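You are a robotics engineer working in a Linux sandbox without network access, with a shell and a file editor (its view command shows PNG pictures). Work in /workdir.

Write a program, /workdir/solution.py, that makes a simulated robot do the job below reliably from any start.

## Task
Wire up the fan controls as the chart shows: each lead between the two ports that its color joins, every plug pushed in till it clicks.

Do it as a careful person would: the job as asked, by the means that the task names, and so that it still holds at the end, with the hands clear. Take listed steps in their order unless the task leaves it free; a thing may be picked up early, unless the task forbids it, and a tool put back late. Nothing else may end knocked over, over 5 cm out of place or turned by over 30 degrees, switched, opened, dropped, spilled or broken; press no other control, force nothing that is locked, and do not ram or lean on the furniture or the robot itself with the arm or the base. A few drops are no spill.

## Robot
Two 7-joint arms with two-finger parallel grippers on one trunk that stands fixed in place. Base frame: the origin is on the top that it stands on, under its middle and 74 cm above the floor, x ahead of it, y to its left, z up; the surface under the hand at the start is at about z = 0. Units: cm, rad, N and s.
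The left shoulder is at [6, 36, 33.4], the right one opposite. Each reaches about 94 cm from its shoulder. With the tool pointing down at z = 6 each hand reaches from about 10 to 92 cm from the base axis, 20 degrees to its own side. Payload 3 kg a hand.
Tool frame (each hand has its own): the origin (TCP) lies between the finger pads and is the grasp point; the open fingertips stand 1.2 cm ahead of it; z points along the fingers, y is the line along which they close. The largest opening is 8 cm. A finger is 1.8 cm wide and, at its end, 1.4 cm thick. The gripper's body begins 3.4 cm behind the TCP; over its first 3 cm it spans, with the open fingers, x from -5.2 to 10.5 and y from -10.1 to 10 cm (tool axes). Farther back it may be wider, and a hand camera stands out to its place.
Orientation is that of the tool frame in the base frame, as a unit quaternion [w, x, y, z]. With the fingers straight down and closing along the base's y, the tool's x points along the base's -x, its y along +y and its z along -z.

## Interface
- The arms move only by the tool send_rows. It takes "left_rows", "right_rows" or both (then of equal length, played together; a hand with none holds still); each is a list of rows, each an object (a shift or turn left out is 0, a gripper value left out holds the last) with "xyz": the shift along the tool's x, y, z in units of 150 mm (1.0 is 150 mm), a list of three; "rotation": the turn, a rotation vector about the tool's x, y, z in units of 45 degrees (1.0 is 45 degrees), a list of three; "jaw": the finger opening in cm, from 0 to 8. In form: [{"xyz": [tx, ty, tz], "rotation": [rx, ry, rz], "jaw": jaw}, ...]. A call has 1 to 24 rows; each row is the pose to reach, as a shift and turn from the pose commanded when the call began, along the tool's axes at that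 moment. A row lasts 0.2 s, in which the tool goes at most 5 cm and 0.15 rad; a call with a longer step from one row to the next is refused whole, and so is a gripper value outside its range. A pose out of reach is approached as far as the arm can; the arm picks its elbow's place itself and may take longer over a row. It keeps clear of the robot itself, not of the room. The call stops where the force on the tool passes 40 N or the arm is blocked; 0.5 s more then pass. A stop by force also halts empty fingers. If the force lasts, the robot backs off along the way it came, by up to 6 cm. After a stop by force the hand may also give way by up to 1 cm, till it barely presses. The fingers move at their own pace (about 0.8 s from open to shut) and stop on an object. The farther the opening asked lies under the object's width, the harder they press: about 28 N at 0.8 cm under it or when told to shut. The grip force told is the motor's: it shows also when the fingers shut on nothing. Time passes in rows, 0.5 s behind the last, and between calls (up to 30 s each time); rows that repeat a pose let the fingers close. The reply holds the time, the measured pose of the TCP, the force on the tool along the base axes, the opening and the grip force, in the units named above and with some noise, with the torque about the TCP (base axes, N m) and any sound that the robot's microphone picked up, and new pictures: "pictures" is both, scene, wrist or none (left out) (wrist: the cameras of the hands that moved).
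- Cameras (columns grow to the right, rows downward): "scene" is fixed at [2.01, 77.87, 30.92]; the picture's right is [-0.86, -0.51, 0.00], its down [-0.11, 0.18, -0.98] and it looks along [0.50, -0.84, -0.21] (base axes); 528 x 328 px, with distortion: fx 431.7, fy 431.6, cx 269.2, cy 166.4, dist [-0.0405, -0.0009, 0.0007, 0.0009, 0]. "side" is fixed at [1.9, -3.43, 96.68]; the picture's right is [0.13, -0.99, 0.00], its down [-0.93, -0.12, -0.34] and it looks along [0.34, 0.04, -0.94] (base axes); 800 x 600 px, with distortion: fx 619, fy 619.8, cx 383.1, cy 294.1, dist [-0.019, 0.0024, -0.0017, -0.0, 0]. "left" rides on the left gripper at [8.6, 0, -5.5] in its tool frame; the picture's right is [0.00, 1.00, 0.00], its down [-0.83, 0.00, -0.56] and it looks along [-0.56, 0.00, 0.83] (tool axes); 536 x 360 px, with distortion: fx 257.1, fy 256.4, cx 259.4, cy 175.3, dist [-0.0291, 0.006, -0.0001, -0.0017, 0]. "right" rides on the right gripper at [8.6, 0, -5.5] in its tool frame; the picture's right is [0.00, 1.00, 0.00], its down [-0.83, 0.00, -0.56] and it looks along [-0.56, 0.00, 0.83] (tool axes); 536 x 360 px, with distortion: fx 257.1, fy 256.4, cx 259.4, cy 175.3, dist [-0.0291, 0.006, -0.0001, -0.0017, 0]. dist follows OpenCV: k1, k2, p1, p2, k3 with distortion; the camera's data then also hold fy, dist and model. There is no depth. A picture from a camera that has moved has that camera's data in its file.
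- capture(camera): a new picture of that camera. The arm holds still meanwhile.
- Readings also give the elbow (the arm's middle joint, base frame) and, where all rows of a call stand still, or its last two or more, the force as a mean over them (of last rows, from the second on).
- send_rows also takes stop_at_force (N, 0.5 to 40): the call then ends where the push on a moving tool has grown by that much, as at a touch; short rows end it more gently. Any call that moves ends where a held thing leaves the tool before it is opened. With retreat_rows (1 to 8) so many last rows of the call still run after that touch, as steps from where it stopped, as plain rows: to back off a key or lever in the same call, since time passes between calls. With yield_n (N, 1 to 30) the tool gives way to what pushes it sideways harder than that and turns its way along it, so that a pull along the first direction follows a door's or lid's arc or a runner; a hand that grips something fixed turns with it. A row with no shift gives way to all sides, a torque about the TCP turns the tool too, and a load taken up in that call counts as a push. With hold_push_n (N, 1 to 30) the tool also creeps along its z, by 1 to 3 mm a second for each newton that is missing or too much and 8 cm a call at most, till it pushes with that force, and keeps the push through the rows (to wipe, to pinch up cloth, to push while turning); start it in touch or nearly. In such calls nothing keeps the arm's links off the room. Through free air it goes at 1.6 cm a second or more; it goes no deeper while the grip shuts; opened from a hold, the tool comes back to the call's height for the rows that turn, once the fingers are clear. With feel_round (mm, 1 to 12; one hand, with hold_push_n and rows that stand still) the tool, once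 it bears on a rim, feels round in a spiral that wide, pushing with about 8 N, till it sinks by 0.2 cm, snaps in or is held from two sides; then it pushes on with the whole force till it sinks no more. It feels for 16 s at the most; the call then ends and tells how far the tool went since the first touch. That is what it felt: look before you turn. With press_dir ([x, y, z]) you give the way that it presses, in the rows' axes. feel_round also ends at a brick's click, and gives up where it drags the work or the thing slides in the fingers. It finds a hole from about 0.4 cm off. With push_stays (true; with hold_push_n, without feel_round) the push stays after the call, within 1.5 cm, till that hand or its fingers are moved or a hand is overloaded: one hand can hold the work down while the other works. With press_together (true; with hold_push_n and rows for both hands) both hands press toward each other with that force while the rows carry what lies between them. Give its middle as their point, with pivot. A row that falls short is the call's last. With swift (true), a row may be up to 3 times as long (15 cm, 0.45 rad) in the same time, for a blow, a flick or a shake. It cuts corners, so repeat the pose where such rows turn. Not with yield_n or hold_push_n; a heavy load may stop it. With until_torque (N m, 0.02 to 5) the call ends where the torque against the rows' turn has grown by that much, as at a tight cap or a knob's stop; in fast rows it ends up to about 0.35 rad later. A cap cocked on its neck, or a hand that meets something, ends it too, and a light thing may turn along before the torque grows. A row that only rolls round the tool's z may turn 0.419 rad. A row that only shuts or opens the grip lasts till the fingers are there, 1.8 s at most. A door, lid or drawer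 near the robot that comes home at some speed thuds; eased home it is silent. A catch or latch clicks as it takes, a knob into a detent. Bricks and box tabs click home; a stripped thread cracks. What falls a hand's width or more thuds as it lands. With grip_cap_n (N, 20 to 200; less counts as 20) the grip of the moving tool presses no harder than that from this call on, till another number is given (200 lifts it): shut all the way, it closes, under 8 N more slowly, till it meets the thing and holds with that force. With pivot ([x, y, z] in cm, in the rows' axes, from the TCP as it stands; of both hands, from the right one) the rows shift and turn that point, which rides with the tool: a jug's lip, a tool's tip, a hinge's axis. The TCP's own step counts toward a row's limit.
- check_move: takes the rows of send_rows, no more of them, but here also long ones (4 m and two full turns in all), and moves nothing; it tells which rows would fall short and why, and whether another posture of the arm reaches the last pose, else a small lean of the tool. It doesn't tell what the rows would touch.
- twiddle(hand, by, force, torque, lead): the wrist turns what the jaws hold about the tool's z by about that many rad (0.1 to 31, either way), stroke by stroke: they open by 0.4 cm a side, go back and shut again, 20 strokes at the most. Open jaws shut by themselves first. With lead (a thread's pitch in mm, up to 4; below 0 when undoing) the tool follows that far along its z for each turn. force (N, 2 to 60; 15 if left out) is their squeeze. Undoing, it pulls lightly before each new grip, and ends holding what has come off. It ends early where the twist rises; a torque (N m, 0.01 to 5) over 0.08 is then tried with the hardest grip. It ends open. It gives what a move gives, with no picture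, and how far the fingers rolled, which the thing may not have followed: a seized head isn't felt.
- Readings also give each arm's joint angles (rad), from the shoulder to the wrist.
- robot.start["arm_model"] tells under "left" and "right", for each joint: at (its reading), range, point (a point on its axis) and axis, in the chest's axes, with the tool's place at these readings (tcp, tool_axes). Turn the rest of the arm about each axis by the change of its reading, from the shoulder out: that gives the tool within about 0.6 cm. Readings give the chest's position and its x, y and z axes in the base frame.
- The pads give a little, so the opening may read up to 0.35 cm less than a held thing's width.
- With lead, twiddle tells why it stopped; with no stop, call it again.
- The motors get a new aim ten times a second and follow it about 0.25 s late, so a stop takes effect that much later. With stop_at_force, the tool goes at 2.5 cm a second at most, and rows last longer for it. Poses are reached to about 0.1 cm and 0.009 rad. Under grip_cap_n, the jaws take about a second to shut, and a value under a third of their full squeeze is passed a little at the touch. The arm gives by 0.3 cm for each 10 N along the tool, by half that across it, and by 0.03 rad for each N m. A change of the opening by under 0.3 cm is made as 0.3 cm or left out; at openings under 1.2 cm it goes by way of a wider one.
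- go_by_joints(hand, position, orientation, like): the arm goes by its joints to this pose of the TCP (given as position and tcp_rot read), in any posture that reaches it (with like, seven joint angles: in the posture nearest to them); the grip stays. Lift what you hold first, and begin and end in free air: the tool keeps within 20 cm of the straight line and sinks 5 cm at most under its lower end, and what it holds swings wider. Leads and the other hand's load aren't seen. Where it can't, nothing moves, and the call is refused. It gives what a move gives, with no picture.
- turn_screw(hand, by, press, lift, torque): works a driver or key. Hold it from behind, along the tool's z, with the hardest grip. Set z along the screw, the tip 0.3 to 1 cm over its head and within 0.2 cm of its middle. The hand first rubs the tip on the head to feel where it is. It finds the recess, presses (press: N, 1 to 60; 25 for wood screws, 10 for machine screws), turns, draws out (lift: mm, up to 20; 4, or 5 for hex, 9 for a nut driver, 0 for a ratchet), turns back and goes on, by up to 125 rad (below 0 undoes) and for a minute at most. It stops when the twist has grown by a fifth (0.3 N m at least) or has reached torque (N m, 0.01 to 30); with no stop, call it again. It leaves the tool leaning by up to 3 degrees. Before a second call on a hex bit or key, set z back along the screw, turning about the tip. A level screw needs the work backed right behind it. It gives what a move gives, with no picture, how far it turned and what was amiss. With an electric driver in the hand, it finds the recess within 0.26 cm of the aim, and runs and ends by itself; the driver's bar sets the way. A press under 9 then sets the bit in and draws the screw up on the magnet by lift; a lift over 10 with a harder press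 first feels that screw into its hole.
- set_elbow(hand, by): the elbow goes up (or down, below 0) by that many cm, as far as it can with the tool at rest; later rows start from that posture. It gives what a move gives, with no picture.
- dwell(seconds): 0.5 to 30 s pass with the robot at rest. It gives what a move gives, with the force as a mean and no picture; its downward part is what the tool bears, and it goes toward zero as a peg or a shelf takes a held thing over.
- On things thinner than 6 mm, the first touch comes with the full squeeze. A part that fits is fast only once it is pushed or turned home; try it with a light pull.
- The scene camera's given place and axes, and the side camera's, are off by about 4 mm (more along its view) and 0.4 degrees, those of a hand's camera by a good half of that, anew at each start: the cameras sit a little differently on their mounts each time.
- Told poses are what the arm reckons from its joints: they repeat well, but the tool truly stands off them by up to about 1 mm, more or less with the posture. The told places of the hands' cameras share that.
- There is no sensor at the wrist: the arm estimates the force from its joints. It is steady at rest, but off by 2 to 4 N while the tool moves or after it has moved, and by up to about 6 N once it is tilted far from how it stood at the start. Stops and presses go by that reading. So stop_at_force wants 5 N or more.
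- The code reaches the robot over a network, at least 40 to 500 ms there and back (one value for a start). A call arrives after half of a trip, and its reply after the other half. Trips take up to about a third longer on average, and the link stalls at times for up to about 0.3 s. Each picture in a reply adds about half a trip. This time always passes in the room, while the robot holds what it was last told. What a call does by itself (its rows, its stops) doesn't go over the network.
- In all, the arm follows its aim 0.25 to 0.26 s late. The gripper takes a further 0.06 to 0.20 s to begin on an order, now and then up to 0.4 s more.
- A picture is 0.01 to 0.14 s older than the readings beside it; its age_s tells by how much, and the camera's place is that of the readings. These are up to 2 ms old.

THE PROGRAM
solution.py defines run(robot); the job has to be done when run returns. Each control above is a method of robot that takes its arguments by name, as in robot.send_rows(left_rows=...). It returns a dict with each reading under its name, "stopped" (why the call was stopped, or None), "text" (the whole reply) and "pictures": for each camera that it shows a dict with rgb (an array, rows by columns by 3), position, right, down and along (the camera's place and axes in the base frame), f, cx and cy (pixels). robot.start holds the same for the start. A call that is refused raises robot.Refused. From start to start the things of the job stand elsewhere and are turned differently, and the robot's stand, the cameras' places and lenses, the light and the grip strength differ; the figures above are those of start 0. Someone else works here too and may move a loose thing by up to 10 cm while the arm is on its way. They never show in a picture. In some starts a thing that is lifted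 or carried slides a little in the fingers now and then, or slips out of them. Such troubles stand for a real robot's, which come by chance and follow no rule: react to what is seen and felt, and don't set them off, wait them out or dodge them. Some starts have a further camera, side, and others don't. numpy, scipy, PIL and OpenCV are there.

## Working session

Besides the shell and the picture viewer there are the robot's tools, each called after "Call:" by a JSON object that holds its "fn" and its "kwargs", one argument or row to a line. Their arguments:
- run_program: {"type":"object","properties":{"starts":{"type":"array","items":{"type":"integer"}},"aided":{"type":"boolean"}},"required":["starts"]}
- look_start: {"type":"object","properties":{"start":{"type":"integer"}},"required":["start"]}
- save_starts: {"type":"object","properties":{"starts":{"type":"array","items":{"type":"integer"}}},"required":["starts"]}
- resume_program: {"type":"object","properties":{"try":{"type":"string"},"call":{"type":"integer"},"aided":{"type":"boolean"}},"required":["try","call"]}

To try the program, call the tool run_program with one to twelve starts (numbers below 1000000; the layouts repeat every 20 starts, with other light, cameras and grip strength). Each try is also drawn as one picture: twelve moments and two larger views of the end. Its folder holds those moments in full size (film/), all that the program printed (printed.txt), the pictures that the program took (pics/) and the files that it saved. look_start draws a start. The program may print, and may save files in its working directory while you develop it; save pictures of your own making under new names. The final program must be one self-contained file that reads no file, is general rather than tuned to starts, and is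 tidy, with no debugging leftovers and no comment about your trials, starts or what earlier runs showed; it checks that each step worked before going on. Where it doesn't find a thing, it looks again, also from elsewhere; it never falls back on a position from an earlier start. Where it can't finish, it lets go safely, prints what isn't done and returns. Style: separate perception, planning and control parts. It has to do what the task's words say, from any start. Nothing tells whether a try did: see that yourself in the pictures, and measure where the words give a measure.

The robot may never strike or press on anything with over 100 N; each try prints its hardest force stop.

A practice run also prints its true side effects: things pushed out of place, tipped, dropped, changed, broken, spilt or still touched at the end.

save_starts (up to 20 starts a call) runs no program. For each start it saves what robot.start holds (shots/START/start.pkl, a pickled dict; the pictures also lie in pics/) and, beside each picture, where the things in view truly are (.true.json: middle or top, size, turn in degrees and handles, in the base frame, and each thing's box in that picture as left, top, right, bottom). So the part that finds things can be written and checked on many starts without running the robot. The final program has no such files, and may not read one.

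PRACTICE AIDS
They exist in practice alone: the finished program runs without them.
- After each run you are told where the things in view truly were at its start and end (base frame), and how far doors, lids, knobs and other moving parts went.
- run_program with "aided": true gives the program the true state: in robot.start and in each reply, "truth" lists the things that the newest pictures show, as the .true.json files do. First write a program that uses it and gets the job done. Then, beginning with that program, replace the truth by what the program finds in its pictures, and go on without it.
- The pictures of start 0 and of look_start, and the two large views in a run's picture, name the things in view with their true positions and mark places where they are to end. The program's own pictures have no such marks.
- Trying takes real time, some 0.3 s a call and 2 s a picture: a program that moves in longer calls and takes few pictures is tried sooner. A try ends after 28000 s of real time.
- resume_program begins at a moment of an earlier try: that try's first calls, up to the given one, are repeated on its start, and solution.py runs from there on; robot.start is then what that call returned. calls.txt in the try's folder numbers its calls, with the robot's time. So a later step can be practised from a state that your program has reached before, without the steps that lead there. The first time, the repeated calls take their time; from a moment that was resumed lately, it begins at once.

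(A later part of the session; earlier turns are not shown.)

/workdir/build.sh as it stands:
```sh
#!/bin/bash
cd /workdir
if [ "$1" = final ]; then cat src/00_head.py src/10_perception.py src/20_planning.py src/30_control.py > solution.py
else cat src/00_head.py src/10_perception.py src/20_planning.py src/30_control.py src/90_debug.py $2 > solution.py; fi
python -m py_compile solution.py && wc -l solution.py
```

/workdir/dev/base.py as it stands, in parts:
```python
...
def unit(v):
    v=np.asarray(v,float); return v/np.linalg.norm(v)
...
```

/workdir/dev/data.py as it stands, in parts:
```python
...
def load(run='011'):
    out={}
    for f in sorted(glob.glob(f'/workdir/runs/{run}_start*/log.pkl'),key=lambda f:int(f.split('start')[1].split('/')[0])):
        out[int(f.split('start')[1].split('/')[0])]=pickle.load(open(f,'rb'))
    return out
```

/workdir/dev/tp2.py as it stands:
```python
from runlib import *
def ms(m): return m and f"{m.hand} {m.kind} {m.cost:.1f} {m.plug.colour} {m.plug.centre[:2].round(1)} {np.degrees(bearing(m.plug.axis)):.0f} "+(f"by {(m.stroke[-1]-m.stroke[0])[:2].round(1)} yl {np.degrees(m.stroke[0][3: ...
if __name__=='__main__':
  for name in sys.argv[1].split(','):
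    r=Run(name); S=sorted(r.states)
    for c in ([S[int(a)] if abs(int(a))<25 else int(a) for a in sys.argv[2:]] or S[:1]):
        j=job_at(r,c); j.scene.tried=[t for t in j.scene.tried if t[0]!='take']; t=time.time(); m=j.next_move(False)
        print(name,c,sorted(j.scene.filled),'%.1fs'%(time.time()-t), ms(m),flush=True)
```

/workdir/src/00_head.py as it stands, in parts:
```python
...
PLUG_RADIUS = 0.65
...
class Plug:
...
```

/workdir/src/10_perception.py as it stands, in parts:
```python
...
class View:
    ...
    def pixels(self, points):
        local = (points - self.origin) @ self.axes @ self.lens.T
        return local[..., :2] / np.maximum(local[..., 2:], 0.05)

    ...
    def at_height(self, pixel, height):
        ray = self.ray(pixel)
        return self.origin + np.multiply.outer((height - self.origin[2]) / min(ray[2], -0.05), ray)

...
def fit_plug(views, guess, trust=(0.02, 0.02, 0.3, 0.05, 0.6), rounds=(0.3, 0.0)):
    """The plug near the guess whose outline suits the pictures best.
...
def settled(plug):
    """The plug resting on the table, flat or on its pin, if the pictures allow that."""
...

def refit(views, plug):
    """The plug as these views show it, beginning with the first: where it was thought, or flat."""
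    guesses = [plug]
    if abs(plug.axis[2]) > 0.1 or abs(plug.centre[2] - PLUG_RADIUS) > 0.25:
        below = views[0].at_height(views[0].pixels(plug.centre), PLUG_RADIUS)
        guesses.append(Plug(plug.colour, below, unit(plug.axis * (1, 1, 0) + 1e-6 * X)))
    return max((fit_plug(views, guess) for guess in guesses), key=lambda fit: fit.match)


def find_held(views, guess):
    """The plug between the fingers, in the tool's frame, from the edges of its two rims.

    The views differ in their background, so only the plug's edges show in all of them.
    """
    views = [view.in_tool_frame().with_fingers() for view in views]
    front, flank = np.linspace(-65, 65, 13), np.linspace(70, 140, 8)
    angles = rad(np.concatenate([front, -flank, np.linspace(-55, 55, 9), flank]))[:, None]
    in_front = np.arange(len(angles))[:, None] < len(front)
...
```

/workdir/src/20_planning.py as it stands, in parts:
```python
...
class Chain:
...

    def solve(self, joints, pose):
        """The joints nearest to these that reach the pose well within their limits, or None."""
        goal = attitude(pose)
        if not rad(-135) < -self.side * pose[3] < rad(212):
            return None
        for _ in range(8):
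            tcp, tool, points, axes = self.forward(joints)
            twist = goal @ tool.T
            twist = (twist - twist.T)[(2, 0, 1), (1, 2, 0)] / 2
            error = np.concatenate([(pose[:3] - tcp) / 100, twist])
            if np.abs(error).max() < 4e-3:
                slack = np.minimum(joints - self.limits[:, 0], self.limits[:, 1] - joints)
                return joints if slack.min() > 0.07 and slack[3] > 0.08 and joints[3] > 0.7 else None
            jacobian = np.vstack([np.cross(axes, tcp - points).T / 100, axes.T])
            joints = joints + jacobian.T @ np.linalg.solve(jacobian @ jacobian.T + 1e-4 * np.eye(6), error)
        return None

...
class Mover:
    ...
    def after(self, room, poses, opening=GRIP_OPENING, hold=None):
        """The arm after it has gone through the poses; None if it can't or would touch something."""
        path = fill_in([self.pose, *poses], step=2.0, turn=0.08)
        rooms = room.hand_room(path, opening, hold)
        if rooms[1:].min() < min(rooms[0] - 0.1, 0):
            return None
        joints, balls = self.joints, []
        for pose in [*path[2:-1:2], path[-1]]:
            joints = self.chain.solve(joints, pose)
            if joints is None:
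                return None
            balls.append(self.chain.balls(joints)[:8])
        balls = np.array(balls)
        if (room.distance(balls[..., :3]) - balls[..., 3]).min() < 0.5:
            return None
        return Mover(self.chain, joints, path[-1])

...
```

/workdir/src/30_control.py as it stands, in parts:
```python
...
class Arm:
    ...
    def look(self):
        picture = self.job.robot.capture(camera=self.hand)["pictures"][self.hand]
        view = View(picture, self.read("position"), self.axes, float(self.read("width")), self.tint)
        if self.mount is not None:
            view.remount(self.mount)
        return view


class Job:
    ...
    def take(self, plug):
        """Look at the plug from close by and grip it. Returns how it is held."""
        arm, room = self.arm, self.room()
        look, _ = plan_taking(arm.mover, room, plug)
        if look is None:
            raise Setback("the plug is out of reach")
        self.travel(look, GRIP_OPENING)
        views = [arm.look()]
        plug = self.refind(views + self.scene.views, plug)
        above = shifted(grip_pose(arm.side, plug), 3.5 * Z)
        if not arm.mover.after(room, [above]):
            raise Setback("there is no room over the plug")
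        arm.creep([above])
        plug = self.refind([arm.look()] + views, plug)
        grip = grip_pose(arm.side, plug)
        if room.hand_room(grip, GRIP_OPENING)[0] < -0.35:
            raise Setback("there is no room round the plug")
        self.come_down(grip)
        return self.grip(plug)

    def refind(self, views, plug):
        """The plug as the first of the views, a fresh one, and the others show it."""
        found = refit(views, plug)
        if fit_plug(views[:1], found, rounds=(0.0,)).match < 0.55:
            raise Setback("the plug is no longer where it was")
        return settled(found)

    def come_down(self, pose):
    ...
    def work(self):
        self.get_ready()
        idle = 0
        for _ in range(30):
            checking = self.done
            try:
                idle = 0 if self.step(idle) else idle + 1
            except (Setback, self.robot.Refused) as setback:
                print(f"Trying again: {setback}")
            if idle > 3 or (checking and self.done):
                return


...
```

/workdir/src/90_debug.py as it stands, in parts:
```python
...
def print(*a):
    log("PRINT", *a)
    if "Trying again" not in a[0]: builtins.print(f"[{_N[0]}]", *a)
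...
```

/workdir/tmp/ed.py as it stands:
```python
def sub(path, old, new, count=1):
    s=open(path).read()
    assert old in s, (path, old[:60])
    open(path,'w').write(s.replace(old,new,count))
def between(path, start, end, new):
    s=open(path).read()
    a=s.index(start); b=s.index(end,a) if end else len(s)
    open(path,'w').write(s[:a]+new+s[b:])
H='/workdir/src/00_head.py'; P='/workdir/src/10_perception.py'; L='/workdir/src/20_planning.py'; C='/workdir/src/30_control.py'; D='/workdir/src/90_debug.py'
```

```bash
cd /workdir/tmp && cat > e13.py <<'E'
from ed import *
between(P,'def refit(','def find_held','''def refit(views, plug):
    """The plug as these views show it, beginning with the first; flat on the table, if in doubt."""
    def flat(plug):
        below = views[0].at_height(views[0].pixels(plug.centre), PLUG_RADIUS)
        return Plug(plug.colour, below, unit(plug.axis * (1, 1, 0) + 1e-6 * X))

    raised = abs(plug.axis[2]) > 0.1 or abs(plug.centre[2] - PLUG_RADIUS) > 0.25
    free = max((fit_plug(views, guess) for guess in [plug] + [flat(plug)] * int(raised)),
               key=lambda fit: fit.match)
    lying = fit_plug(views, flat(free), trust=(0.02, 0.02, 30, 0.05, 30))
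    return lying if lying.match > free.match - 0.025 else settled(free)


''')
sub(C,'        return settled(found)\n','        return found\n')
sub(C,'''        views = [arm.look()]
        plug = self.refind(views + self.scene.views, plug)
''','''        views = [arm.look()] + self.scene.views
        plug = self.refind(views, plug)
''')
sub(L,'''    def solve(self, joints, pose):
        """The joints nearest to these that reach the pose well within their limits, or None."""''','''    def slack(self, joints):
        return np.minimum(joints - self.limits[:, 0], self.limits[:, 1] - joints).min()

    def solve(self, joints, pose, margin=0.07):
        """The joints nearest to these that reach the pose so far within their limits, or None."""''')
sub(L,'''                slack = np.minimum(joints - self.limits[:, 0], self.limits[:, 1] - joints)
                return joints if slack.min() > 0.07 and slack[3] > 0.08 and joints[3] > 0.7 else None
''','''                return joints if self.slack(joints) > margin and joints[3] > 0.7 else None
''')
sub(L,'''        joints, balls = self.joints, []
''','''        joints, balls = self.joints, []
        margin = np.clip(self.chain.slack(joints) - 0.04, 0.015, 0.08)
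''')
sub(L,'joints = self.chain.solve(joints, pose)\n','joints = self.chain.solve(joints, pose, margin)\n')
sub(C,'for _ in range(30):','for _ in range(40):')
E
python e13.py; cd ..; ./build.sh; cd dev; python tp2.py 022_start0,022_start1,022_start10 0 3
```

```text
2078 solution.py
022_start0 38 [] 12.2s right seat 2.5 blue [35.4 23.2] 87 port 3 end [47.2 -4.7]
022_start0 159 [0, 3, 4] 6.0s left seat -7.5 red [44.2  8.9] -23 port 1 end [26.  26.5]
022_start1 38 [] 14.2s right seat 4.8 yellow [40.2 23.5] 93 port 8 end [ 46.  -10.2]
022_start1 162 [7, 8, 9] 13.6s right seat -8.0 green [35.3 -5.7] 80 port 6 end [ 39.  -26.5]
022_start10 38 [] 15.0s right seat 1.6 blue [33.1 13.9] 89 port 3 end [ 44.1 -13.8]
022_start10 162 [1, 3, 4] 9.2s left seat -7.5 red [41.1 30.3] 12 port 0 end [25.9 12.5]
```

Call:
{"fn": "run_program", "kwargs": {
  "starts": [22,31,23,25,26,27,29,32,36,37,38,39],
  "aided": true
}}

```text
start 22: the program ran to its end; ended at 1412 s after 643 calls; force stops 0; side effects: none; picture: runs/025_start22/film.png
truly, at the start (base frame, cm): blue lead middle [34.3, -2.7, 0.3]; blue plug middle [34.7, 15.5, 0.6], turned 178.0 degrees; blue plug middle [34.1, -20.8, 0.6], turned 0.0 degrees; green lead middle [38.8, -4.5, 0.3]; green plug middle [39.3, 13.7, 0.6], turned 178.0 degrees; green plug middle [38.4, -22.6, 0.6], turned -1.0 degrees; red lead middle [42.5, -4.0, 0.3]; red plug middle [42.6, 14.2, 0.6], turned 179.0 degrees; red plug middle [42.6, -22.2, 0.6], turned 1.0 degrees; yellow lead middle [45.0, 2.6, 0.3]; yellow plug middle [45.4, 20.8, 0.6], turned 178.0 degrees; yellow plug middle [44.7, -15.6, 0.6], turned 0.0 degrees; black lead middle [52.1, -6.5, 0.4]; black plug middle [48.4, 11.2, 0.7], turned 12.0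 degrees; black plug middle [55.3, -24.2, 0.6], turned -176.0 degrees; wiring chart middle [63.1, 4.2, 13.3], turned -91.0 degrees
truly, at the end (base frame, cm): blue lead middle [21.4, -2.8, 12.0]; blue plug middle [26.0, 2.5, 4.7], turned -156.0 degrees; blue plug middle [26.0, -5.5, 4.7], turned -28.0 degrees; green lead middle [32.1, -21.1, 7.1]; green plug middle [38.8, -31.5, 4.7], turned -138.0 degrees; green plug middle [26.0, -15.5, 4.7], turned -18.0 degrees; red lead middle [23.9, 15.0, 13.6]; red plug middle [26.0, 12.5, 4.8], turned 51.0 degrees; red plug middle [26.0, 21.5, 4.7], turned 39.0 degrees; yellow lead middle [20.6, -26.4, 7.6]; yellow plug middle [26.0, -29.5, 4.7], turned -33.0 degrees; yellow plug middle [25.9, -20.5, 4.8], turned 3.0 degrees; black lead middle [26.7, 0.5, 9.1]; black plug middle [26.0, 7.5, 4.8], turned 42.0 degrees; black plug middle [26.0, -10.5, 4.7], turned -98.0 degrees
[643] All five leads are plugged in.
real 2023 s, cpu 156 s

start 31: the program ran to its end; ended at 1302 s after 583 calls; force stops 0; side effects: none; picture: runs/025_start31/film.png
truly, at the start (base frame, cm): blue lead middle [34.5, 3.6, 0.3]; blue plug middle [33.4, 21.8, 0.6], turned -177.0 degrees; blue plug middle [35.6, -14.5, 0.6], turned 4.0 degrees; green lead middle [38.0, 5.2, 0.3]; green plug middle [37.5, 23.4, 0.6], turned -179.0 degrees; green plug middle [38.7, -12.9, 0.6], turned 2.0 degrees; red lead middle [42.1, 4.5, 0.3]; red plug middle [41.4, 22.7, 0.6], turned -178.0 degrees; red plug middle [43.0, -13.6, 0.6], turned 3.0 degrees; yellow lead middle [49.4, -3.4, 0.4]; yellow plug middle [45.8, 12.7, 0.6], turned 164.0 degrees; yellow plug middle [60.7, -17.0, 0.8], turned 18.0 degrees; black lead middle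 [50.6, 3.4, 0.4]; black plug middle [49.2, 21.4, 0.6], turned 15.0 degrees; black plug middle [50.1, -14.8, 0.7], turned -174.0 degrees; wiring chart middle [63.5, 6.6, 13.3], turned -88.0 degrees
truly, at the end (base frame, cm): blue lead middle [21.5, 2.3, 12.2]; blue plug middle [26.0, 7.5, 4.7], turned -162.0 degrees; blue plug middle [26.0, -0.5, 4.7], turned -22.0 degrees; green lead middle [33.3, -15.1, 8.8]; green plug middle [26.0, -10.5, 4.7], turned 150.0 degrees; green plug middle [38.9, -26.5, 4.7], turned 39.0 degrees; red lead middle [21.3, 23.2, 11.7]; red plug middle [26.0, 26.5, 4.7], turned -145.0 degrees; red plug middle [26.0, 17.5, 4.7], turned -1.0 degrees; yellow lead middle [21.6, -17.3, 8.2]; yellow plug middle [26.0, -24.5, 4.8], turned 78.0 degrees; yellow plug middle [26.0, -15.5, 4.7], turned 111.0 degrees; black lead middle [22.9, 2.8, 11.8]; black plug middle [26.0, 12.5, 4.7], turned -79.0 degrees; black plug middle [26.0, -5.5, 4.8], turned -95.0 degrees
[583] All five leads are plugged in.
real 1865 s, cpu 135 s

start 23: the program ran to its end; ended at 1378 s after 489 calls; force stops 0; side effects: none; picture: runs/025_start23/film.png
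truly, at the start (base frame, cm): blue lead middle [33.1, 0.7, 0.3]; blue plug middle [34.3, 18.8, 0.7], turned 171.0 degrees; blue plug middle [31.9, -17.4, 0.7], turned 88.0 degrees; green lead middle [39.6, 9.2, 0.4]; green plug middle [40.2, 26.9, 0.6], turned 168.0 degrees; green plug middle [46.3, -6.9, 0.7], turned 32.0 degrees; red lead middle [42.0, 2.5, 0.3]; red plug middle [42.9, 20.7, 0.6], turned 176.0 degrees; red plug middle [41.1, -15.6, 0.6], turned -2.0 degrees; yellow lead middle [48.1, -7.4, 0.3]; yellow plug middle [44.1, 10.3, 0.6], turned -168.0 degrees; yellow plug middle [52.3, -25.1, 0.6], turned 13.0 degrees; black lead middle [48.5, -10.8, 0.4]; black plug middle [49.1, 7.4, 0.6], turned 178.0 degrees; black plug middle [48.3, -28.9, 0.6], turned 0.0 degrees; wiring chart middle [62.1, 8.1, 13.3], turned -90.0 degrees
truly, at the end (base frame, cm): blue lead middle [20.5, 5.6, 9.7]; blue plug middle [26.0, -0.5, 4.7], turned 169.0 degrees; blue plug middle [26.0, 7.5, 4.7], turned -3.0 degrees; green lead middle [32.1, -15.8, 9.0]; green plug middle [26.0, -10.5, 4.7], turned -20.0 degrees; green plug middle [38.8, -26.5, 4.7], turned -112.0 degrees; red lead middle [21.1, 23.2, 11.5]; red plug middle [26.0, 26.5, 4.7], turned -142.0 degrees; red plug middle [26.0, 17.5, 4.7], turned -4.0 degrees; yellow lead middle [20.2, -20.6, 8.1]; yellow plug middle [26.0, -15.5, 4.7], turned -107.0 degrees; yellow plug middle [26.0, -24.5, 4.7], turned 33.0 degrees; black lead middle [22.3, 3.2, 11.8]; black plug middle [26.0, -5.5, 4.7], turned 135.0 degrees; black plug middle [26.0, 12.5, 4.7], turned 30.0 degrees
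[489] All five leads are plugged in.
real 1861 s, cpu 163 s

start 25: the program ran to its end; ended at 1187 s after 518 calls; force stops 0; side effects: none; picture: runs/025_start25/film.png
truly, at the start (base frame, cm): blue lead middle [34.4, 3.8, 0.3]; blue plug middle [33.5, 21.9, 0.6], turned -178.0 degrees; blue plug middle [35.4, -14.4, 0.6], turned 3.0 degrees; green lead middle [38.6, 1.8, 0.3]; green plug middle [38.4, 20.0, 0.6], turned -180.0 degrees; green plug middle [38.8, -16.3, 0.6], turned 1.0 degrees; red lead middle [43.9, -6.6, 0.5]; red plug middle [43.4, 11.4, 0.6], turned 173.0 degrees; red plug middle [45.8, -24.6, 0.6], turned 1.0 degrees; yellow lead middle [45.4, 1.4, 0.4]; yellow plug middle [45.1, 19.3, 0.6], turned -167.0 degrees; yellow plug middle [41.9, -16.2, 0.6], turned -7.0 degrees; black lead middle [45.9, 9.0, 0.3]; black plug middle [43.5, 27.0, 0.6], turned -173.0 degrees; black plug middle [48.3, -9.0, 0.6], turned 8.0 degrees; wiring chart middle [62.2, 5.9, 13.3], turned -89.0 degrees
truly, at the end (base frame, cm): blue lead middle [22.1, 2.6, 12.9]; blue plug middle [26.0, 7.5, 4.7], turned -165.0 degrees; blue plug middle [26.0, -0.5, 4.7], turned -87.0 degrees; green lead middle [31.8, -16.8, 7.0]; green plug middle [38.8, -26.5, 4.7], turned -104.0 degrees; green plug middle [26.0, -10.5, 4.7], turned -21.0 degrees; red lead middle [21.8, 21.0, 12.2]; red plug middle [26.0, 17.5, 4.7], turned 130.0 degrees; red plug middle [26.0, 26.5, 4.7], turned 53.0 degrees; yellow lead middle [21.1, -21.0, 11.5]; yellow plug middle [26.0, -24.5, 4.7], turned -178.0 degrees; yellow plug middle [26.0, -15.5, 4.7], turned 114.0 degrees; black lead middle [25.0, 4.0, 12.0]; black plug middle [26.0, 12.5, 4.8], turned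 59.0 degrees; black plug middle [26.0, -5.5, 4.8], turned 66.0 degrees
[518] All five leads are plugged in.
real 1832 s, cpu 146 s

start 26: the program ran to its end; ended at 1345 s after 481 calls; force stops 0; side effects: none; picture: runs/025_start26/film.png
truly, at the start (base frame, cm): blue lead middle [33.6, 3.8, 0.3]; blue plug middle [34.7, 22.0, 0.6], turned -3.0 degrees; blue plug middle [32.4, -14.3, 0.6], turned 176.0 degrees; green lead middle [34.6, -5.1, 0.3]; green plug middle [36.7, 12.9, 0.6], turned 169.0 degrees; green plug middle [33.0, -23.2, 0.6], turned -5.0 degrees; red lead middle [41.4, -1.4, 0.3]; red plug middle [42.0, 16.8, 0.6], turned 178.0 degrees; red plug middle [41.0, -19.6, 0.6], turned -1.0 degrees; yellow lead middle [40.4, 11.9, 0.4]; yellow plug middle [41.8, 29.6, 0.6], turned 169.0 degrees; yellow plug middle [46.2, -4.6, 0.6], turned 36.0 degrees; black lead middle [47.2, -10.1, 0.3]; black plug middle [49.3, 7.9, 0.6], turned 173.0 degrees; black plug middle [45.0, -28.2, 0.6], turned -6.0 degrees; wiring chart middle [62.7, 13.6, 13.3], turned -92.0 degrees
truly, at the end (base frame, cm): blue lead middle [21.3, 2.5, 12.1]; blue plug middle [26.0, 7.5, 4.7], turned -146.0 degrees; blue plug middle [25.9, -0.5, 4.8], turned -45.0 degrees; green lead middle [32.3, -15.7, 7.1]; green plug middle [26.0, -10.5, 4.8], turned 160.0 degrees; green plug middle [38.8, -26.5, 4.7], turned 59.0 degrees; red lead middle [21.2, 21.3, 12.0]; red plug middle [25.9, 17.5, 4.8], turned 152.0 degrees; red plug middle [26.0, 26.5, 4.8], turned 25.0 degrees; yellow lead middle [20.9, -20.8, 6.6]; yellow plug middle [26.0, -24.5, 4.7], turned -176.0 degrees; yellow plug middle [26.0, -15.5, 4.7], turned 118.0 degrees; black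 lead middle [22.5, 3.4, 11.8]; black plug middle [26.0, 12.5, 4.7], turned -156.0 degrees; black plug middle [26.1, -5.5, 4.8], turned -27.0 degrees
[481] All five leads are plugged in.
real 1779 s, cpu 150 s

start 27: the program ran to its end; ended at 1337 s after 509 calls; force stops 0; side effects: none; picture: runs/025_start27/film.png
truly, at the start (base frame, cm): blue lead middle [35.0, 7.1, 0.3]; blue plug middle [33.6, 25.2, 0.6], turned -176.0 degrees; blue plug middle [36.4, -11.0, 0.6], turned 5.0 degrees; green lead middle [43.9, -6.4, 0.4]; green plug middle [39.0, 11.1, 0.6], turned 15.0 degrees; green plug middle [48.3, -24.0, 0.6], turned -169.0 degrees; red lead middle [41.8, 8.2, 0.4]; red plug middle [40.4, 26.2, 0.6], turned -176.0 degrees; red plug middle [43.0, -9.9, 0.7], turned -13.0 degrees; yellow lead middle [44.4, -6.5, 0.3]; yellow plug middle [44.2, 11.7, 0.6], turned 180.0 degrees; yellow plug middle [44.8, -24.7, 0.6], turned 1.0 degrees; black lead middle [49.7, 3.2, 0.3]; black plug middle [47.6, 21.3, 0.6], turned -174.0 degrees; black plug middle [51.9, -14.8, 0.6], turned 7.0 degrees; wiring chart middle [63.7, 10.7, 13.3], turned -91.0 degrees
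truly, at the end (base frame, cm): blue lead middle [20.7, 5.7, 10.5]; blue plug middle [26.0, 7.5, 4.7], turned -169.0 degrees; blue plug middle [26.0, -0.5, 4.8], turned -11.0 degrees; green lead middle [32.2, -15.7, 7.5]; green plug middle [26.0, -10.5, 4.7], turned 166.0 degrees; green plug middle [38.8, -26.5, 4.8], turned 57.0 degrees; red lead middle [21.6, 23.6, 11.8]; red plug middle [26.0, 26.5, 4.7], turned -159.0 degrees; red plug middle [26.0, 17.5, 4.8], turned 3.0 degrees; yellow lead middle [21.0, -21.1, 6.8]; yellow plug middle [26.0, -24.5, 4.7], turned -163.0 degrees; yellow plug middle [26.1, -15.5, 4.8], turned 116.0 degrees; black lead middle [22.5, 3.4, 11.9]; black plug middle [26.0, 12.5, 4.8], turned -163.0 degrees; black plug middle [26.1, -5.5, 4.7], turned -14.0 degrees
[509] All five leads are plugged in.
real 1796 s, cpu 181 s

start 29: the program ran to its end; ended at 1781 s after 645 calls; force stops 5, the hardest at 89 N; side effects: none; picture: runs/025_start29/film.png
truly, at the start (base frame, cm): blue lead middle [34.8, 0.9, 0.3]; blue plug middle [35.1, 19.0, 0.6], turned 0.0 degrees; blue plug middle [34.5, -17.3, 0.6], turned 178.0 degrees; green lead middle [38.6, 1.3, 0.3]; green plug middle [40.6, 19.3, 0.6], turned 168.0 degrees; green plug middle [38.5, -16.8, 0.6], turned 1.0 degrees; red lead middle [39.0, 9.0, 0.8]; red plug middle [35.4, 26.3, 0.8], turned -164.0 degrees; red plug middle [42.3, -8.4, 0.6], turned 0.0 degrees; yellow lead middle [45.7, 7.6, 0.3]; yellow plug middle [45.9, 25.7, 0.6], turned 179.0 degrees; yellow plug middle [45.7, -10.6, 0.6], turned 0.0 degrees; black lead middle [49.3, 2.9, 0.3]; black plug middle [49.6, 21.0, 0.6], turned 179.0 degrees; black plug middle [49.2, -15.3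, 0.6], turned 0.0 degrees; wiring chart middle [63.0, -1.0, 13.3], turned -87.0 degrees
truly, at the end (base frame, cm): blue lead middle [21.7, 5.8, 12.1]; blue plug middle [26.0, 7.5, 4.7], turned -133.0 degrees; blue plug middle [26.0, -0.5, 4.7], turned -33.0 degrees; green lead middle [34.9, -15.2, 8.2]; green plug middle [38.8, -26.4, 4.7], turned -178.0 degrees; green plug middle [26.0, -10.5, 4.7], turned -108.0 degrees; red lead middle [22.0, 24.0, 12.3]; red plug middle [26.0, 26.5, 4.7], turned -174.0 degrees; red plug middle [26.0, 17.5, 4.7], turned 2.0 degrees; yellow lead middle [20.7, -21.4, 6.9]; yellow plug middle [26.0, -24.5, 4.7], turned -158.0 degrees; yellow plug middle [25.9, -15.5, 4.8], turned 116.0 degrees; black lead middle [22.3, 4.2, 11.6]; black plug middle [26.0, 12.5, 4.8], turned -158.0 degrees; black plug middle [26.1, -5.5, 4.8], turned -5.0 degrees
[645] All five leads are plugged in.
real 2258 s, cpu 198 s

start 32: the program ran to its end; ended at 1228 s after 510 calls; force stops 0; side effects: none; picture: runs/025_start32/film.png
truly, at the start (base frame, cm): blue lead middle [33.2, 1.0, 0.3]; blue plug middle [33.9, 19.1, 0.6], turned 177.0 degrees; blue plug middle [32.7, -17.2, 0.6], turned -1.0 degrees; green lead middle [39.8, 7.3, 0.3]; green plug middle [39.5, 25.5, 0.6], turned -179.0 degrees; green plug middle [40.2, -10.8, 0.6], turned 2.0 degrees; red lead middle [42.9, 0.9, 0.3]; red plug middle [43.1, 19.1, 0.6], turned 179.0 degrees; red plug middle [42.9, -17.2, 0.6], turned 0.0 degrees; yellow lead middle [46.1, 1.0, 0.3]; yellow plug middle [46.2, 19.2, 0.6], turned 179.0 degrees; yellow plug middle [46.2, -17.2, 0.6], turned 1.0 degrees; black lead middle [49.7, 1.0, 0.3]; black plug middle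 [49.8, 19.2, 0.6], turned 179.0 degrees; black plug middle [49.8, -17.2, 0.6], turned 1.0 degrees; wiring chart middle [62.3, -0.8, 13.3], turned -91.0 degrees
truly, at the end (base frame, cm): blue lead middle [22.2, 1.9, 12.8]; blue plug middle [26.0, 7.6, 4.8], turned -163.0 degrees; blue plug middle [26.0, -0.5, 4.7], turned -96.0 degrees; green lead middle [32.0, -16.7, 7.1]; green plug middle [26.0, -10.5, 4.8], turned 160.0 degrees; green plug middle [38.8, -26.4, 4.7], turned 88.0 degrees; red lead middle [21.5, 21.1, 12.1]; red plug middle [25.9, 17.5, 4.8], turned 127.0 degrees; red plug middle [26.0, 26.5, 4.7], turned 54.0 degrees; yellow lead middle [20.3, -19.9, 8.7]; yellow plug middle [26.0, -24.5, 4.7], turned -141.0 degrees; yellow plug middle [26.1, -15.5, 4.7], turned 78.0 degrees; black lead middle [22.9, 3.4, 12.1]; black plug middle [26.0, 12.5, 4.8], turned -164.0 degrees; black plug middle [26.1, -5.5, 4.7], turned -8.0 degrees
[510] All five leads are plugged in.
real 1690 s, cpu 172 s

start 36: the program ran to its end; ended at 1290 s after 513 calls; force stops 0; side effects: none; picture: runs/025_start36/film.png
truly, at the start (base frame, cm): blue lead middle [33.4, 8.3, 0.3]; blue plug middle [34.3, 26.4, 0.6], turned 177.0 degrees; blue plug middle [32.6, -9.9, 0.6], turned -2.0 degrees; green lead middle [35.6, -1.0, 0.3]; green plug middle [38.0, 17.0, 0.6], turned 172.0 degrees; green plug middle [33.3, -19.1, 0.6], turned -7.0 degrees; red lead middle [42.1, 2.6, 0.3]; red plug middle [41.8, 20.8, 0.6], turned -179.0 degrees; red plug middle [42.5, -15.6, 0.6], turned 1.0 degrees; yellow lead middle [46.7, -7.6, 0.3]; yellow plug middle [43.9, 10.4, 0.6], turned -171.0 degrees; yellow plug middle [49.8, -25.5, 0.6],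 turned 10.0 degrees; black lead middle [46.6, 4.5, 0.4]; black plug middle [46.6, 22.7, 0.6], turned -178.0 degrees; black plug middle [44.1, -13.3, 0.7], turned -28.0 degrees; wiring chart middle [62.1, 7.5, 13.3], turned -90.0 degrees
truly, at the end (base frame, cm): blue lead middle [20.8, 1.9, 11.1]; blue plug middle [26.0, 7.5, 4.7], turned -156.0 degrees; blue plug middle [26.0, -0.5, 4.7], turned -107.0 degrees; green lead middle [32.8, -15.6, 9.6]; green plug middle [38.8, -26.5, 4.7], turned -41.0 degrees; green plug middle [26.0, -10.5, 4.7], turned -141.0 degrees; red lead middle [21.0, 22.0, 11.2]; red plug middle [26.0, 26.5, 4.7], turned 173.0 degrees; red plug middle [26.0, 17.5, 4.7], turned -39.0 degrees; yellow lead middle [20.1, -19.8, 8.8]; yellow plug middle [25.9, -15.5, 4.8], turned -117.0 degrees; yellow plug middle [26.0, -24.5, 4.7], turned 34.0 degrees; black lead middle [21.9, 2.6, 11.1]; black plug middle [26.0, 12.5, 4.7], turned 62.0 degrees; black plug middle [26.0, -5.5, 4.7], turned 109.0 degrees
[513] All five leads are plugged in.
real 1745 s, cpu 180 s

start 37: the program ran to its end; ended at 1166 s after 488 calls; force stops 0; side effects: none; picture: runs/025_start37/film.png
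truly, at the start (base frame, cm): blue lead middle [34.6, 3.2, 0.3]; blue plug middle [35.2, 21.3, 0.6], turned 178.0 degrees; blue plug middle [34.1, -15.0, 0.6], turned -1.0 degrees; green lead middle [37.8, 3.9, 0.3]; green plug middle [38.6, 22.1, 0.6], turned 177.0 degrees; green plug middle [37.2, -14.3, 0.6], turned -2.0 degrees; red lead middle [42.2, 3.6, 0.3]; red plug middle [42.8, 21.7, 0.6], turned 178.0 degrees; red plug middle [41.8, -14.6, 0.6], turned -1.0 degrees; yellow lead middle [47.7, -6.2, 0.3]; yellow plug middle [46.0, 11.9, 0.6], turned -175.0 degrees; yellow plug middle [50.1, -24.2, 0.6], turned 5.0 degrees; black lead middle [48.2, 1.1, 0.4]; black plug middle [47.7, 19.3, 0.6], turned 2.0 degrees; black plug middle [47.0, -16.9, 0.7], turned 179.0 degrees; wiring chart middle [62.7, 9.2, 13.3], turned -89.0 degrees
truly, at the end (base frame, cm): blue lead middle [20.1, 2.2, 9.7]; blue plug middle [26.0, 7.5, 4.7], turned -159.0 degrees; blue plug middle [26.0, -0.5, 4.7], turned -28.0 degrees; green lead middle [32.2, -15.8, 7.1]; green plug middle [26.0, -10.5, 4.7], turned 175.0 degrees; green plug middle [38.8, -26.5, 4.8], turned 27.0 degrees; red lead middle [21.1, 23.3, 11.5]; red plug middle [25.9, 26.5, 4.7], turned -149.0 degrees; red plug middle [26.0, 17.5, 4.7], turned -6.0 degrees; yellow lead middle [20.6, -21.1, 7.1]; yellow plug middle [26.0, -15.5, 4.7], turned -87.0 degrees; yellow plug middle [26.0, -24.5, 4.7], turned 40.0 degrees; black lead middle [21.8, 4.0, 11.4]; black plug middle [26.0, 12.5, 4.7], turned -133.0 degrees; black plug middle [26.0, -5.5, 4.8], turned -16.0 degrees
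[488] All five leads are plugged in.
real 1590 s, cpu 149 s

start 38: the program ran to its end; ended at 1470 s after 535 calls; force stops 0; side effects: none; picture: runs/025_start38/film.png
truly, at the start (base frame, cm): blue lead middle [33.9, 3.5, 0.3]; blue plug middle [35.1, 19.6, 0.6], turned 148.0 degrees; blue plug middle [33.9, -13.1, 0.6], turned -25.0 degrees; green lead middle [37.9, -0.7, 0.3]; green plug middle [38.2, 17.5, 0.6], turned 178.0 degrees; green plug middle [37.5, -18.8, 0.6], turned 0.0 degrees; red lead middle [34.5, 11.6, 0.7]; red plug middle [33.7, 29.6, 0.6], turned -177.0 degrees; red plug middle [32.1, -6.0, 0.7], turned -24.0 degrees; yellow lead middle [43.0, 8.3, 0.3]; yellow plug middle [39.7, 26.2, 0.6], turned -170.0 degrees; yellow plug middle [46.4, -9.5, 0.6], turned 11.0 degrees; black lead middle [50.6, -2.4, 0.3]; black plug middle [49.1, 15.7, 0.6], turned -176.0 degrees; black plug middle [52.2, -20.5, 0.6], turned 5.0 degrees; wiring chart middle [63.0, 10.6, 13.3], turned -88.0 degrees
truly, at the end (base frame, cm): blue lead middle [20.1, 2.7, 8.7]; blue plug middle [26.0, -0.5, 4.7], turned 149.0 degrees; blue plug middle [26.0, 7.5, 4.7], turned 5.0 degrees; green lead middle [32.2, -15.9, 7.1]; green plug middle [38.8, -26.5, 4.7], turned -154.0 degrees; green plug middle [26.0, -10.5, 4.7], turned -12.0 degrees; red lead middle [20.7, 22.0, 10.4]; red plug middle [26.0, 26.5, 4.7], turned 153.0 degrees; red plug middle [26.0, 17.5, 4.7], turned -46.0 degrees; yellow lead middle [20.9, -21.2, 6.8]; yellow plug middle [26.0, -24.5, 4.7], turned -159.0 degrees; yellow plug middle [26.0, -15.5, 4.7], turned 114.0 degrees; black lead middle [22.0, 4.1, 11.1]; black plug middle [26.1, 12.5, 4.7], turned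 -150.0 degrees; black plug middle [26.0, -5.5, 4.7], turned 4.0 degrees
[535] All five leads are plugged in.
real 2000 s, cpu 203 s

start 39: the program ran to its end; ended at 8 s after 4 calls; force stops 0; side effects: none; picture: runs/025_start39/film.png
truly, at the start (base frame, cm): blue lead middle [33.5, -5.4, 0.3]; blue plug middle [34.3, 12.8, 0.6], turned 177.0 degrees; blue plug middle [32.8, -23.5, 0.6], turned -2.0 degrees; green lead middle [38.7, -10.0, 0.3]; green plug middle [35.3, 7.9, 0.6], turned 15.0 degrees; green plug middle [40.5, -28.1, 0.6], turned -176.0 degrees; red lead middle [43.0, -9.0, 0.5]; red plug middle [42.9, 9.2, 0.7], turned -174.0 degrees; red plug middle [42.8, -27.2, 0.6], turned 1.0 degrees; yellow lead middle [44.0, -1.9, 0.3]; yellow plug middle [39.4, 15.5, 0.6], turned -166.0 degrees; yellow plug middle [44.5, -19.4, 0.6], turned -14.0 degrees; black lead middle [48.8, -1.5, 0.3]; black plug middle [49.6, 16.6, 0.6], turned 177.0 degrees; black plug middle [48.1, -19.7, 0.6], turned -2.0 degrees; wiring chart middle [63.4, -6.4, 13.3], turned -88.0 degrees
truly, at the end (base frame, cm): blue lead middle [33.5, -5.4, 0.3]; blue plug middle [34.3, 12.8, 0.6], turned 177.0 degrees; blue plug middle [32.8, -23.5, 0.6], turned -2.0 degrees; green lead middle [38.7, -10.0, 0.3]; green plug middle [35.3, 7.9, 0.6], turned 15.0 degrees; green plug middle [40.5, -28.1, 0.6], turned -176.0 degrees; red lead middle [43.0, -9.0, 0.5]; red plug middle [42.9, 9.2, 0.7], turned -174.0 degrees; red plug middle [42.8, -27.2, 0.6], turned 1.0 degrees; yellow lead middle [44.0, -1.9, 0.3]; yellow plug middle [39.4, 15.5, 0.6], turned -166.0 degrees; yellow plug middle [44.5, -19.4, 0.6], turned -14.0 degrees; black lead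 middle [48.8, -1.5, 0.3]; black plug middle [49.6, 16.6, 0.6], turned 177.0 degrees; black plug middle [48.1, -19.7, 0.6], turned -2.0 degrees
, line 1971, in run
    job.work()
    ~~~~~~~~^^
  File "solution.py", line 1956, in work
    self.get_ready()
    ~~~~~~~~~~~~~~^^
  File "solution.py", line 1672, in get_ready
    ports, chart = find_ports(views), find_chart(views)
                   ~~~~~~~~~~^^^^^^^
  File "solution.py", line 311, in find_ports
    scores = np.nan_to_num([ring_score(view, points) for view in views]).max(axis=0)
    return umr_maximum(a, axis, None, out, keepdims, initial, where)
ValueError: zero-size array to reduction operation maximum which has no identity

real 5 s, cpu 1 s
```

```bash
cd /workdir && python tmp/sum.py 025 22 31 23 25 26 27 29 32 36 37 38; for s in 22 31 23 25 26 27 29 32 36 37 38; do echo -n "$s: "; grep SURVEY runs/025_start$s/dbg.txt | sed -E 's/.*chart (.*) views.*/\1/' | sed -n '1p;$p' | tr '\n' ' '; echo; done; grep -B6 -A6 "guard None" runs/025_start29/dbg.txt | cut -c1-330; cat runs/025_start39/calls.txt;  python -c "
import pickle
d=pickle.load(open('runs/025_start39/dbg.pkl','rb'))['start']
print(d['pictures'],{k:v for k,v in d.items() if k.startswith(('left','right'))})"
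```

```text
025_start22 |38R blu(34,15,91)>3!|81R blu(47,-10,-20)>4!|121L red(43,-22,-89)>0!|165L red(44,4,-9)>1!|203L yel(45,21,90)>push|218R yel(41,21,102)>8!|264R yel(40,-15,40)>7!|301L gre(38,-23,-92)>6!|347R gre(42,3,30)>9!|387R bla(48,11,102)>free HARD@435 <lead is stuck>|450R bla(41,-18,129)>free|541L bla(41,12,-149)>2!|587L bla(38,-5,-60)>push|604L bla(39,-4,-61)>5!
025_start31 |38R blu(34,22,94)>3!|80R blu(45,-7,-16)>4!|119L red(43,-14,-88)>1!|161R red(41,35,9)>0!|203R bla(49,21,103)>push|218R bla(43,20,120)>2!|261R bla(44,-4,-10)>5!|300R yel(46,13,76)>free|402L yel(41,-2,-75)>8!|445R yel(41,-10,80)>7 <fingers came down on something> HARD@456|463R yel(41,-10,80)>7!|501R gre(38,23,93)>6!|543R gre(42,8,15)>9!
025_start23 |38R blu(34,19,89)>4!|83R blu(37,23,51)>3!|121R yel(44,10,103)>push|136L bla(48,-29,-91)>2!|181L bla(40,-8,-36)>drag|199L bla(44,1,0)>5!|238L red(41,-16,-96)>1!|279R red(41,35,10)>0!|320L yel(52,-25,-73)>8!|366R yel(39,-6,50)>7!|405R gre(39,28,97)>6!|448R gre(42,7,17)>9!
025_start25 |38R blu(34,22,94)>3!|81R blu(42,-12,-16)>4!|118L red(46,-24,-88)>0!|164L red(42,8,-23)>1!|201L yel(45,19,106)>drag|218R yel(39,13,106)>8xx!|293R yel(41,-7,39)>7!|331L gre(39,-17,-91)>6!|375R gre(42,8,31)>9!|415L bla(32,-24,-3)>2!|461L bla(38,-2,-29)>drag|478L bla(43,-2,-20)>5!
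025_start26 |38R blu(35,22,88)>3!|79L blu(42,-11,-34)>4!|117R yel(42,29,79)>8!|163R yel(42,-9,31)>7!|201R gre(37,13,81)>6!|243R gre(42,8,37)>9!|281L red(41,-20,-90)>0x!|331L red(41,8,-27)>1!|367L bla(49,8,82)>push|382R bla(41,7,114)>2!|426R bla(41,-5,-19)>push|442R bla(42,-2,-4)>5!
025_start27 |38L blu(37,-11,-86)>4!|80R blu(40,21,35)>3 <plug has turned too far in fingers>|109R blu(43,18,22)>3!|148L red(43,-10,-90)>1!|191R red(42,36,14)>0!|232R yel(44,12,91)>8!|276R yel(41,-9,35)>7!|315R gre(35,11,102)>push|330R gre(42,11,77)>6!|372R gre(42,8,31)>9!|409R bla(48,21,97)>push|425R bla(42,20,116)>2!|470R bla(43,-3,-14)>5!
025_start29  M1 M1|52L red(42,-8,-89)>1!|97R red(42,35,15)>0!|140L blu(34,-17,-91)>4!|184R blu(46,14,25)>3!|224R yel(46,26,90)>8!|268R yel(41,-9,35)>7!|305L gre(38,-17,-88)>6!|349R gre(42,8,30)>9!|390R bla(49,-15,-92)>push HARD@398 HARD@400 <right arm was held up: stopped in row 2 (r> HARD@401 pop, thud <right arm was held up: it fell short>|411R gre(39,-27,-180)>RE9 pop!|458R gre(39,-9,12)>drag|476R gre(44,-7,8)>6x stop@508 <right arm was held up: stopped in row 2 (r>|521R gre(41,-3,35)>6!|558L bla(41,-14,-115)>5!|604R bla(41,12,20)>2!
025_start32 |38R blu(34,19,89)>3!|81R blu(46,-8,-7)>4!|119R red(43,-17,-90)>drag M1 M1|150L red(40,-17,-99)>0!|195L red(42,8,-23)>1!|232L yel(46,19,99)>push|247R yel(42,18,117)>8!|292R yel(40,-3,33)>7!|330R gre(40,26,91)>6!|373R gre(42,8,29)>9!|411R bla(50,19,90)>push|426R bla(42,18,121)>2!|471R bla(41,-5,-16)>5!
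025_start36 |38R blu(34,26,89)>3!|82R blu(46,-8,-7)>4!|120R red(42,21,91)>0!|165R red(37,5,-48)>drag|183R red(44,14,2)>1!|221L yel(50,-26,-80)>8!|267R yel(42,-5,28)>7!|306R bla(41,-13,-97)>drag|324L bla(41,-20,-97)>5 <plug is no longer where it was>|340R bla(44,17,85)>2!|386L bla(41,-6,-25)>5!|426L gre(36,-9,-119)>6!|470R gre(41,7,30)>9!
025_start37 |38R blu(35,21,89)>3!|81L blu(43,-9,-27)>4!|120L red(42,-14,-91)>1!|163R red(41,35,9)>0!|205L yel(50,-24,-87)>8!|251R yel(41,-9,37)>7!|292R gre(38,22,88)>6!|337R gre(42,7,30)>9!|375R bla(47,-17,-87)>push|390L bla(43,-17,-94)>5!|433L bla(41,12,22)>push|449L bla(44,5,-5)>2!
025_start38 |38R red(34,30,93)>0!|83L red(44,10,-28)>1!|121L blu(34,-14,-108)>3!|165L blu(39,-12,-37)>4 <there is no room round plug>|178L blu(39,-12,-38)>4 <there is no room round plug>|191L blu(26,7,-180)>RE3 pop!|238L blu(40,-11,-35)>4!|276R yel(40,26,101)>8!|323R yel(41,-9,35)>7!|362L gre(37,-19,-92)>6!|408R gre(42,8,30)>9!|448L bla(52,-20,-82)>5!|493R bla(42,10,26)>2!
22: [53.49  3.84] -0.7 [54.73  2.14] 3.5 
31: [54.24  6.47] 2.6 [54.82  6.3 ] 4.1 
23: [52.65  8.35] 1.0 [52.7   8.34] 0.6 
25: [52.94  6.07] 1.5 [52.77  5.7 ] 1.5 
26: [53.27 13.88] -1.2 [53.27 13.88] -1.2 
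27: [54.35 11.48] -1.0 [54.35 11.36] -0.8 
29: [53.49 -1.44] 2.8 [53.55 -1.37] 2.7 
32: [52.97 -0.42] -1.0 [52.97 -0.41] -1.1 
36: [52.54  7.7 ] -0.3 [52.54  7.92] 0.0 
37: [53.    9.04] 1.6 [53.06  8.96] 1.6 
38: [53.47 10.49] 2.6 [53.47 10.53] 2.6 
[380]    press True at [ 39.75 -26.59] grip 39.1: 1.22/-4 1.06/-4 0.94/-4 0.85/-2 0.76/1 0.64/5 0.57/7 0.50/10 0.46/13 0.42/14 0.12/11 -0.00/13 -0.00/1
[390] SURVEY right t=1098 cpu 2.1 filled [0, 1, 3, 4, 6, 7, 8, 9] chart [53.49 -1.37] 2.7 views [386, 388, 390]
[390]     seated: [('gre', [38.9, -26.5, 4.7], 1)]
[390] MOVE cpu 2.3 right cost 6.8 black [ 49.08 -15.25   0.7 ] yaw -92 dip -10 m 0.76 -> push [-8.35  0.22] [358.49 -12.  ] open 0.0
[392]    refind black [ 49.05 -15.32   0.65] yaw -88 dip -0 m 0.70  err [-0.15 -0.02  0.05] true dip 0
[398]    heard None stopped stopped in row 3 (right hand): the force on the tool passed its limit at 50 N (the readings are from after the stop); the commanded pose is now the me
[398]    stop at [ 42.54 -15.56  13.56] [ -1. -16.] force [ 0.9  1.2 -3.3] -> [-0.3 -3.  -7.7] guard None
[399]    heard None stopped stopped (right hand): the force on the tool passed its limit at 50 N (the readings are from after the stop); the commanded pose is now the measured on
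[400]    heard None stopped stopped in row 2 (right hand): the force on the tool passed its limit at 89 N (the readings are from after the stop); the commanded pose is now the me
[400]    stop at [ 46.62 -19.96  16.72] [-13. -30.] force [-11.7  10.3 -31.9] -> [-18.9   9.8 -28.4] guard None
[400] PRINT Trying again: the right arm was held up: stopped in row 2 (right hand): the force on the tool passed its limit at 89 N (the readings are from after the stop); the commanded pose is now the measured one
[401]    heard None stopped stopped in row 2 (right hand): the force on the tool passed its limit at 49 N (the readings are from after the stop); the commanded pose is now the me
[401]    stop at [ 46.05 -20.15  17.25] [-13. -33.] force [-18.9   9.8 -28.4] -> [ -8.9   6.1 -19.1] guard None
[402]    heard None stopped stopped (right hand): the force on the tool passed its limit at 48 N (the readings are from after the stop); the commanded pose is now the measured on
[403]    heard pop, thud stopped 
[403] PRINT Trying again: the right arm was held up: it fell short
[411] SURVEY right t=1153 cpu 3.2 filled [0, 1, 3, 4, 7, 8, 9] chart [53.49 -1.45] 2.7 views [407, 409, 411]
[411]     black [ 40.76 -13.74   0.4 ] yaw -117 dip -5 m 0.73
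[411]     green [ 34.95 -26.86   4.09] yaw 13 dip -10 m 0.79
1 1.3 s send_rows
2 4.3 s go_by_joints
3 5.2 s send_rows
4 7.7 s go_by_joints
{'scene': {'position': array([-14.4 ,  36.92,  75.67])}, 'right': {'position': array([ 44.86, -44.28,  40.7 ])}, 'left': {'position': array([50.36, 12.36, 30.15])}, 'side': {'position': array([ 13.55,  -9.62, 104.63])}} {'left_position': [58.9, 12.38, 24.74], 'left_tcp_rot': [0.0, 0.0, 1.0, 0.0], 'left_force': [0.0, 0.0, 0.0], 'left_ft_torque': [0.0, 0.0, 0.0], 'left_width': 8.01, 'left_gripper_force': 0.1, 'left_joint angles': [0.349, 0.187, 0.073, 2.058, -0.017, 0.897, 0.433], 'left_elbow': [18.89, 30.7, 62.9], 'right_position': [53.52, -44.34, 35.32], 'right_tcp_rot': [0.0, 0.0, 1.0, 0.0], 'right_force': [0.0, 0.0, 0.0], 'right_ft_torque': [0.0, 0.0, 0.0], 'right_width': 8.01, 'right_gripper_force': 0.1, 'right_joint angles': [-0.18, -0.211, 0.005, 2.251, 0.002, 1.1, -0.175], 'right_elbow': [7.39, -36.22, 65.99]}
```

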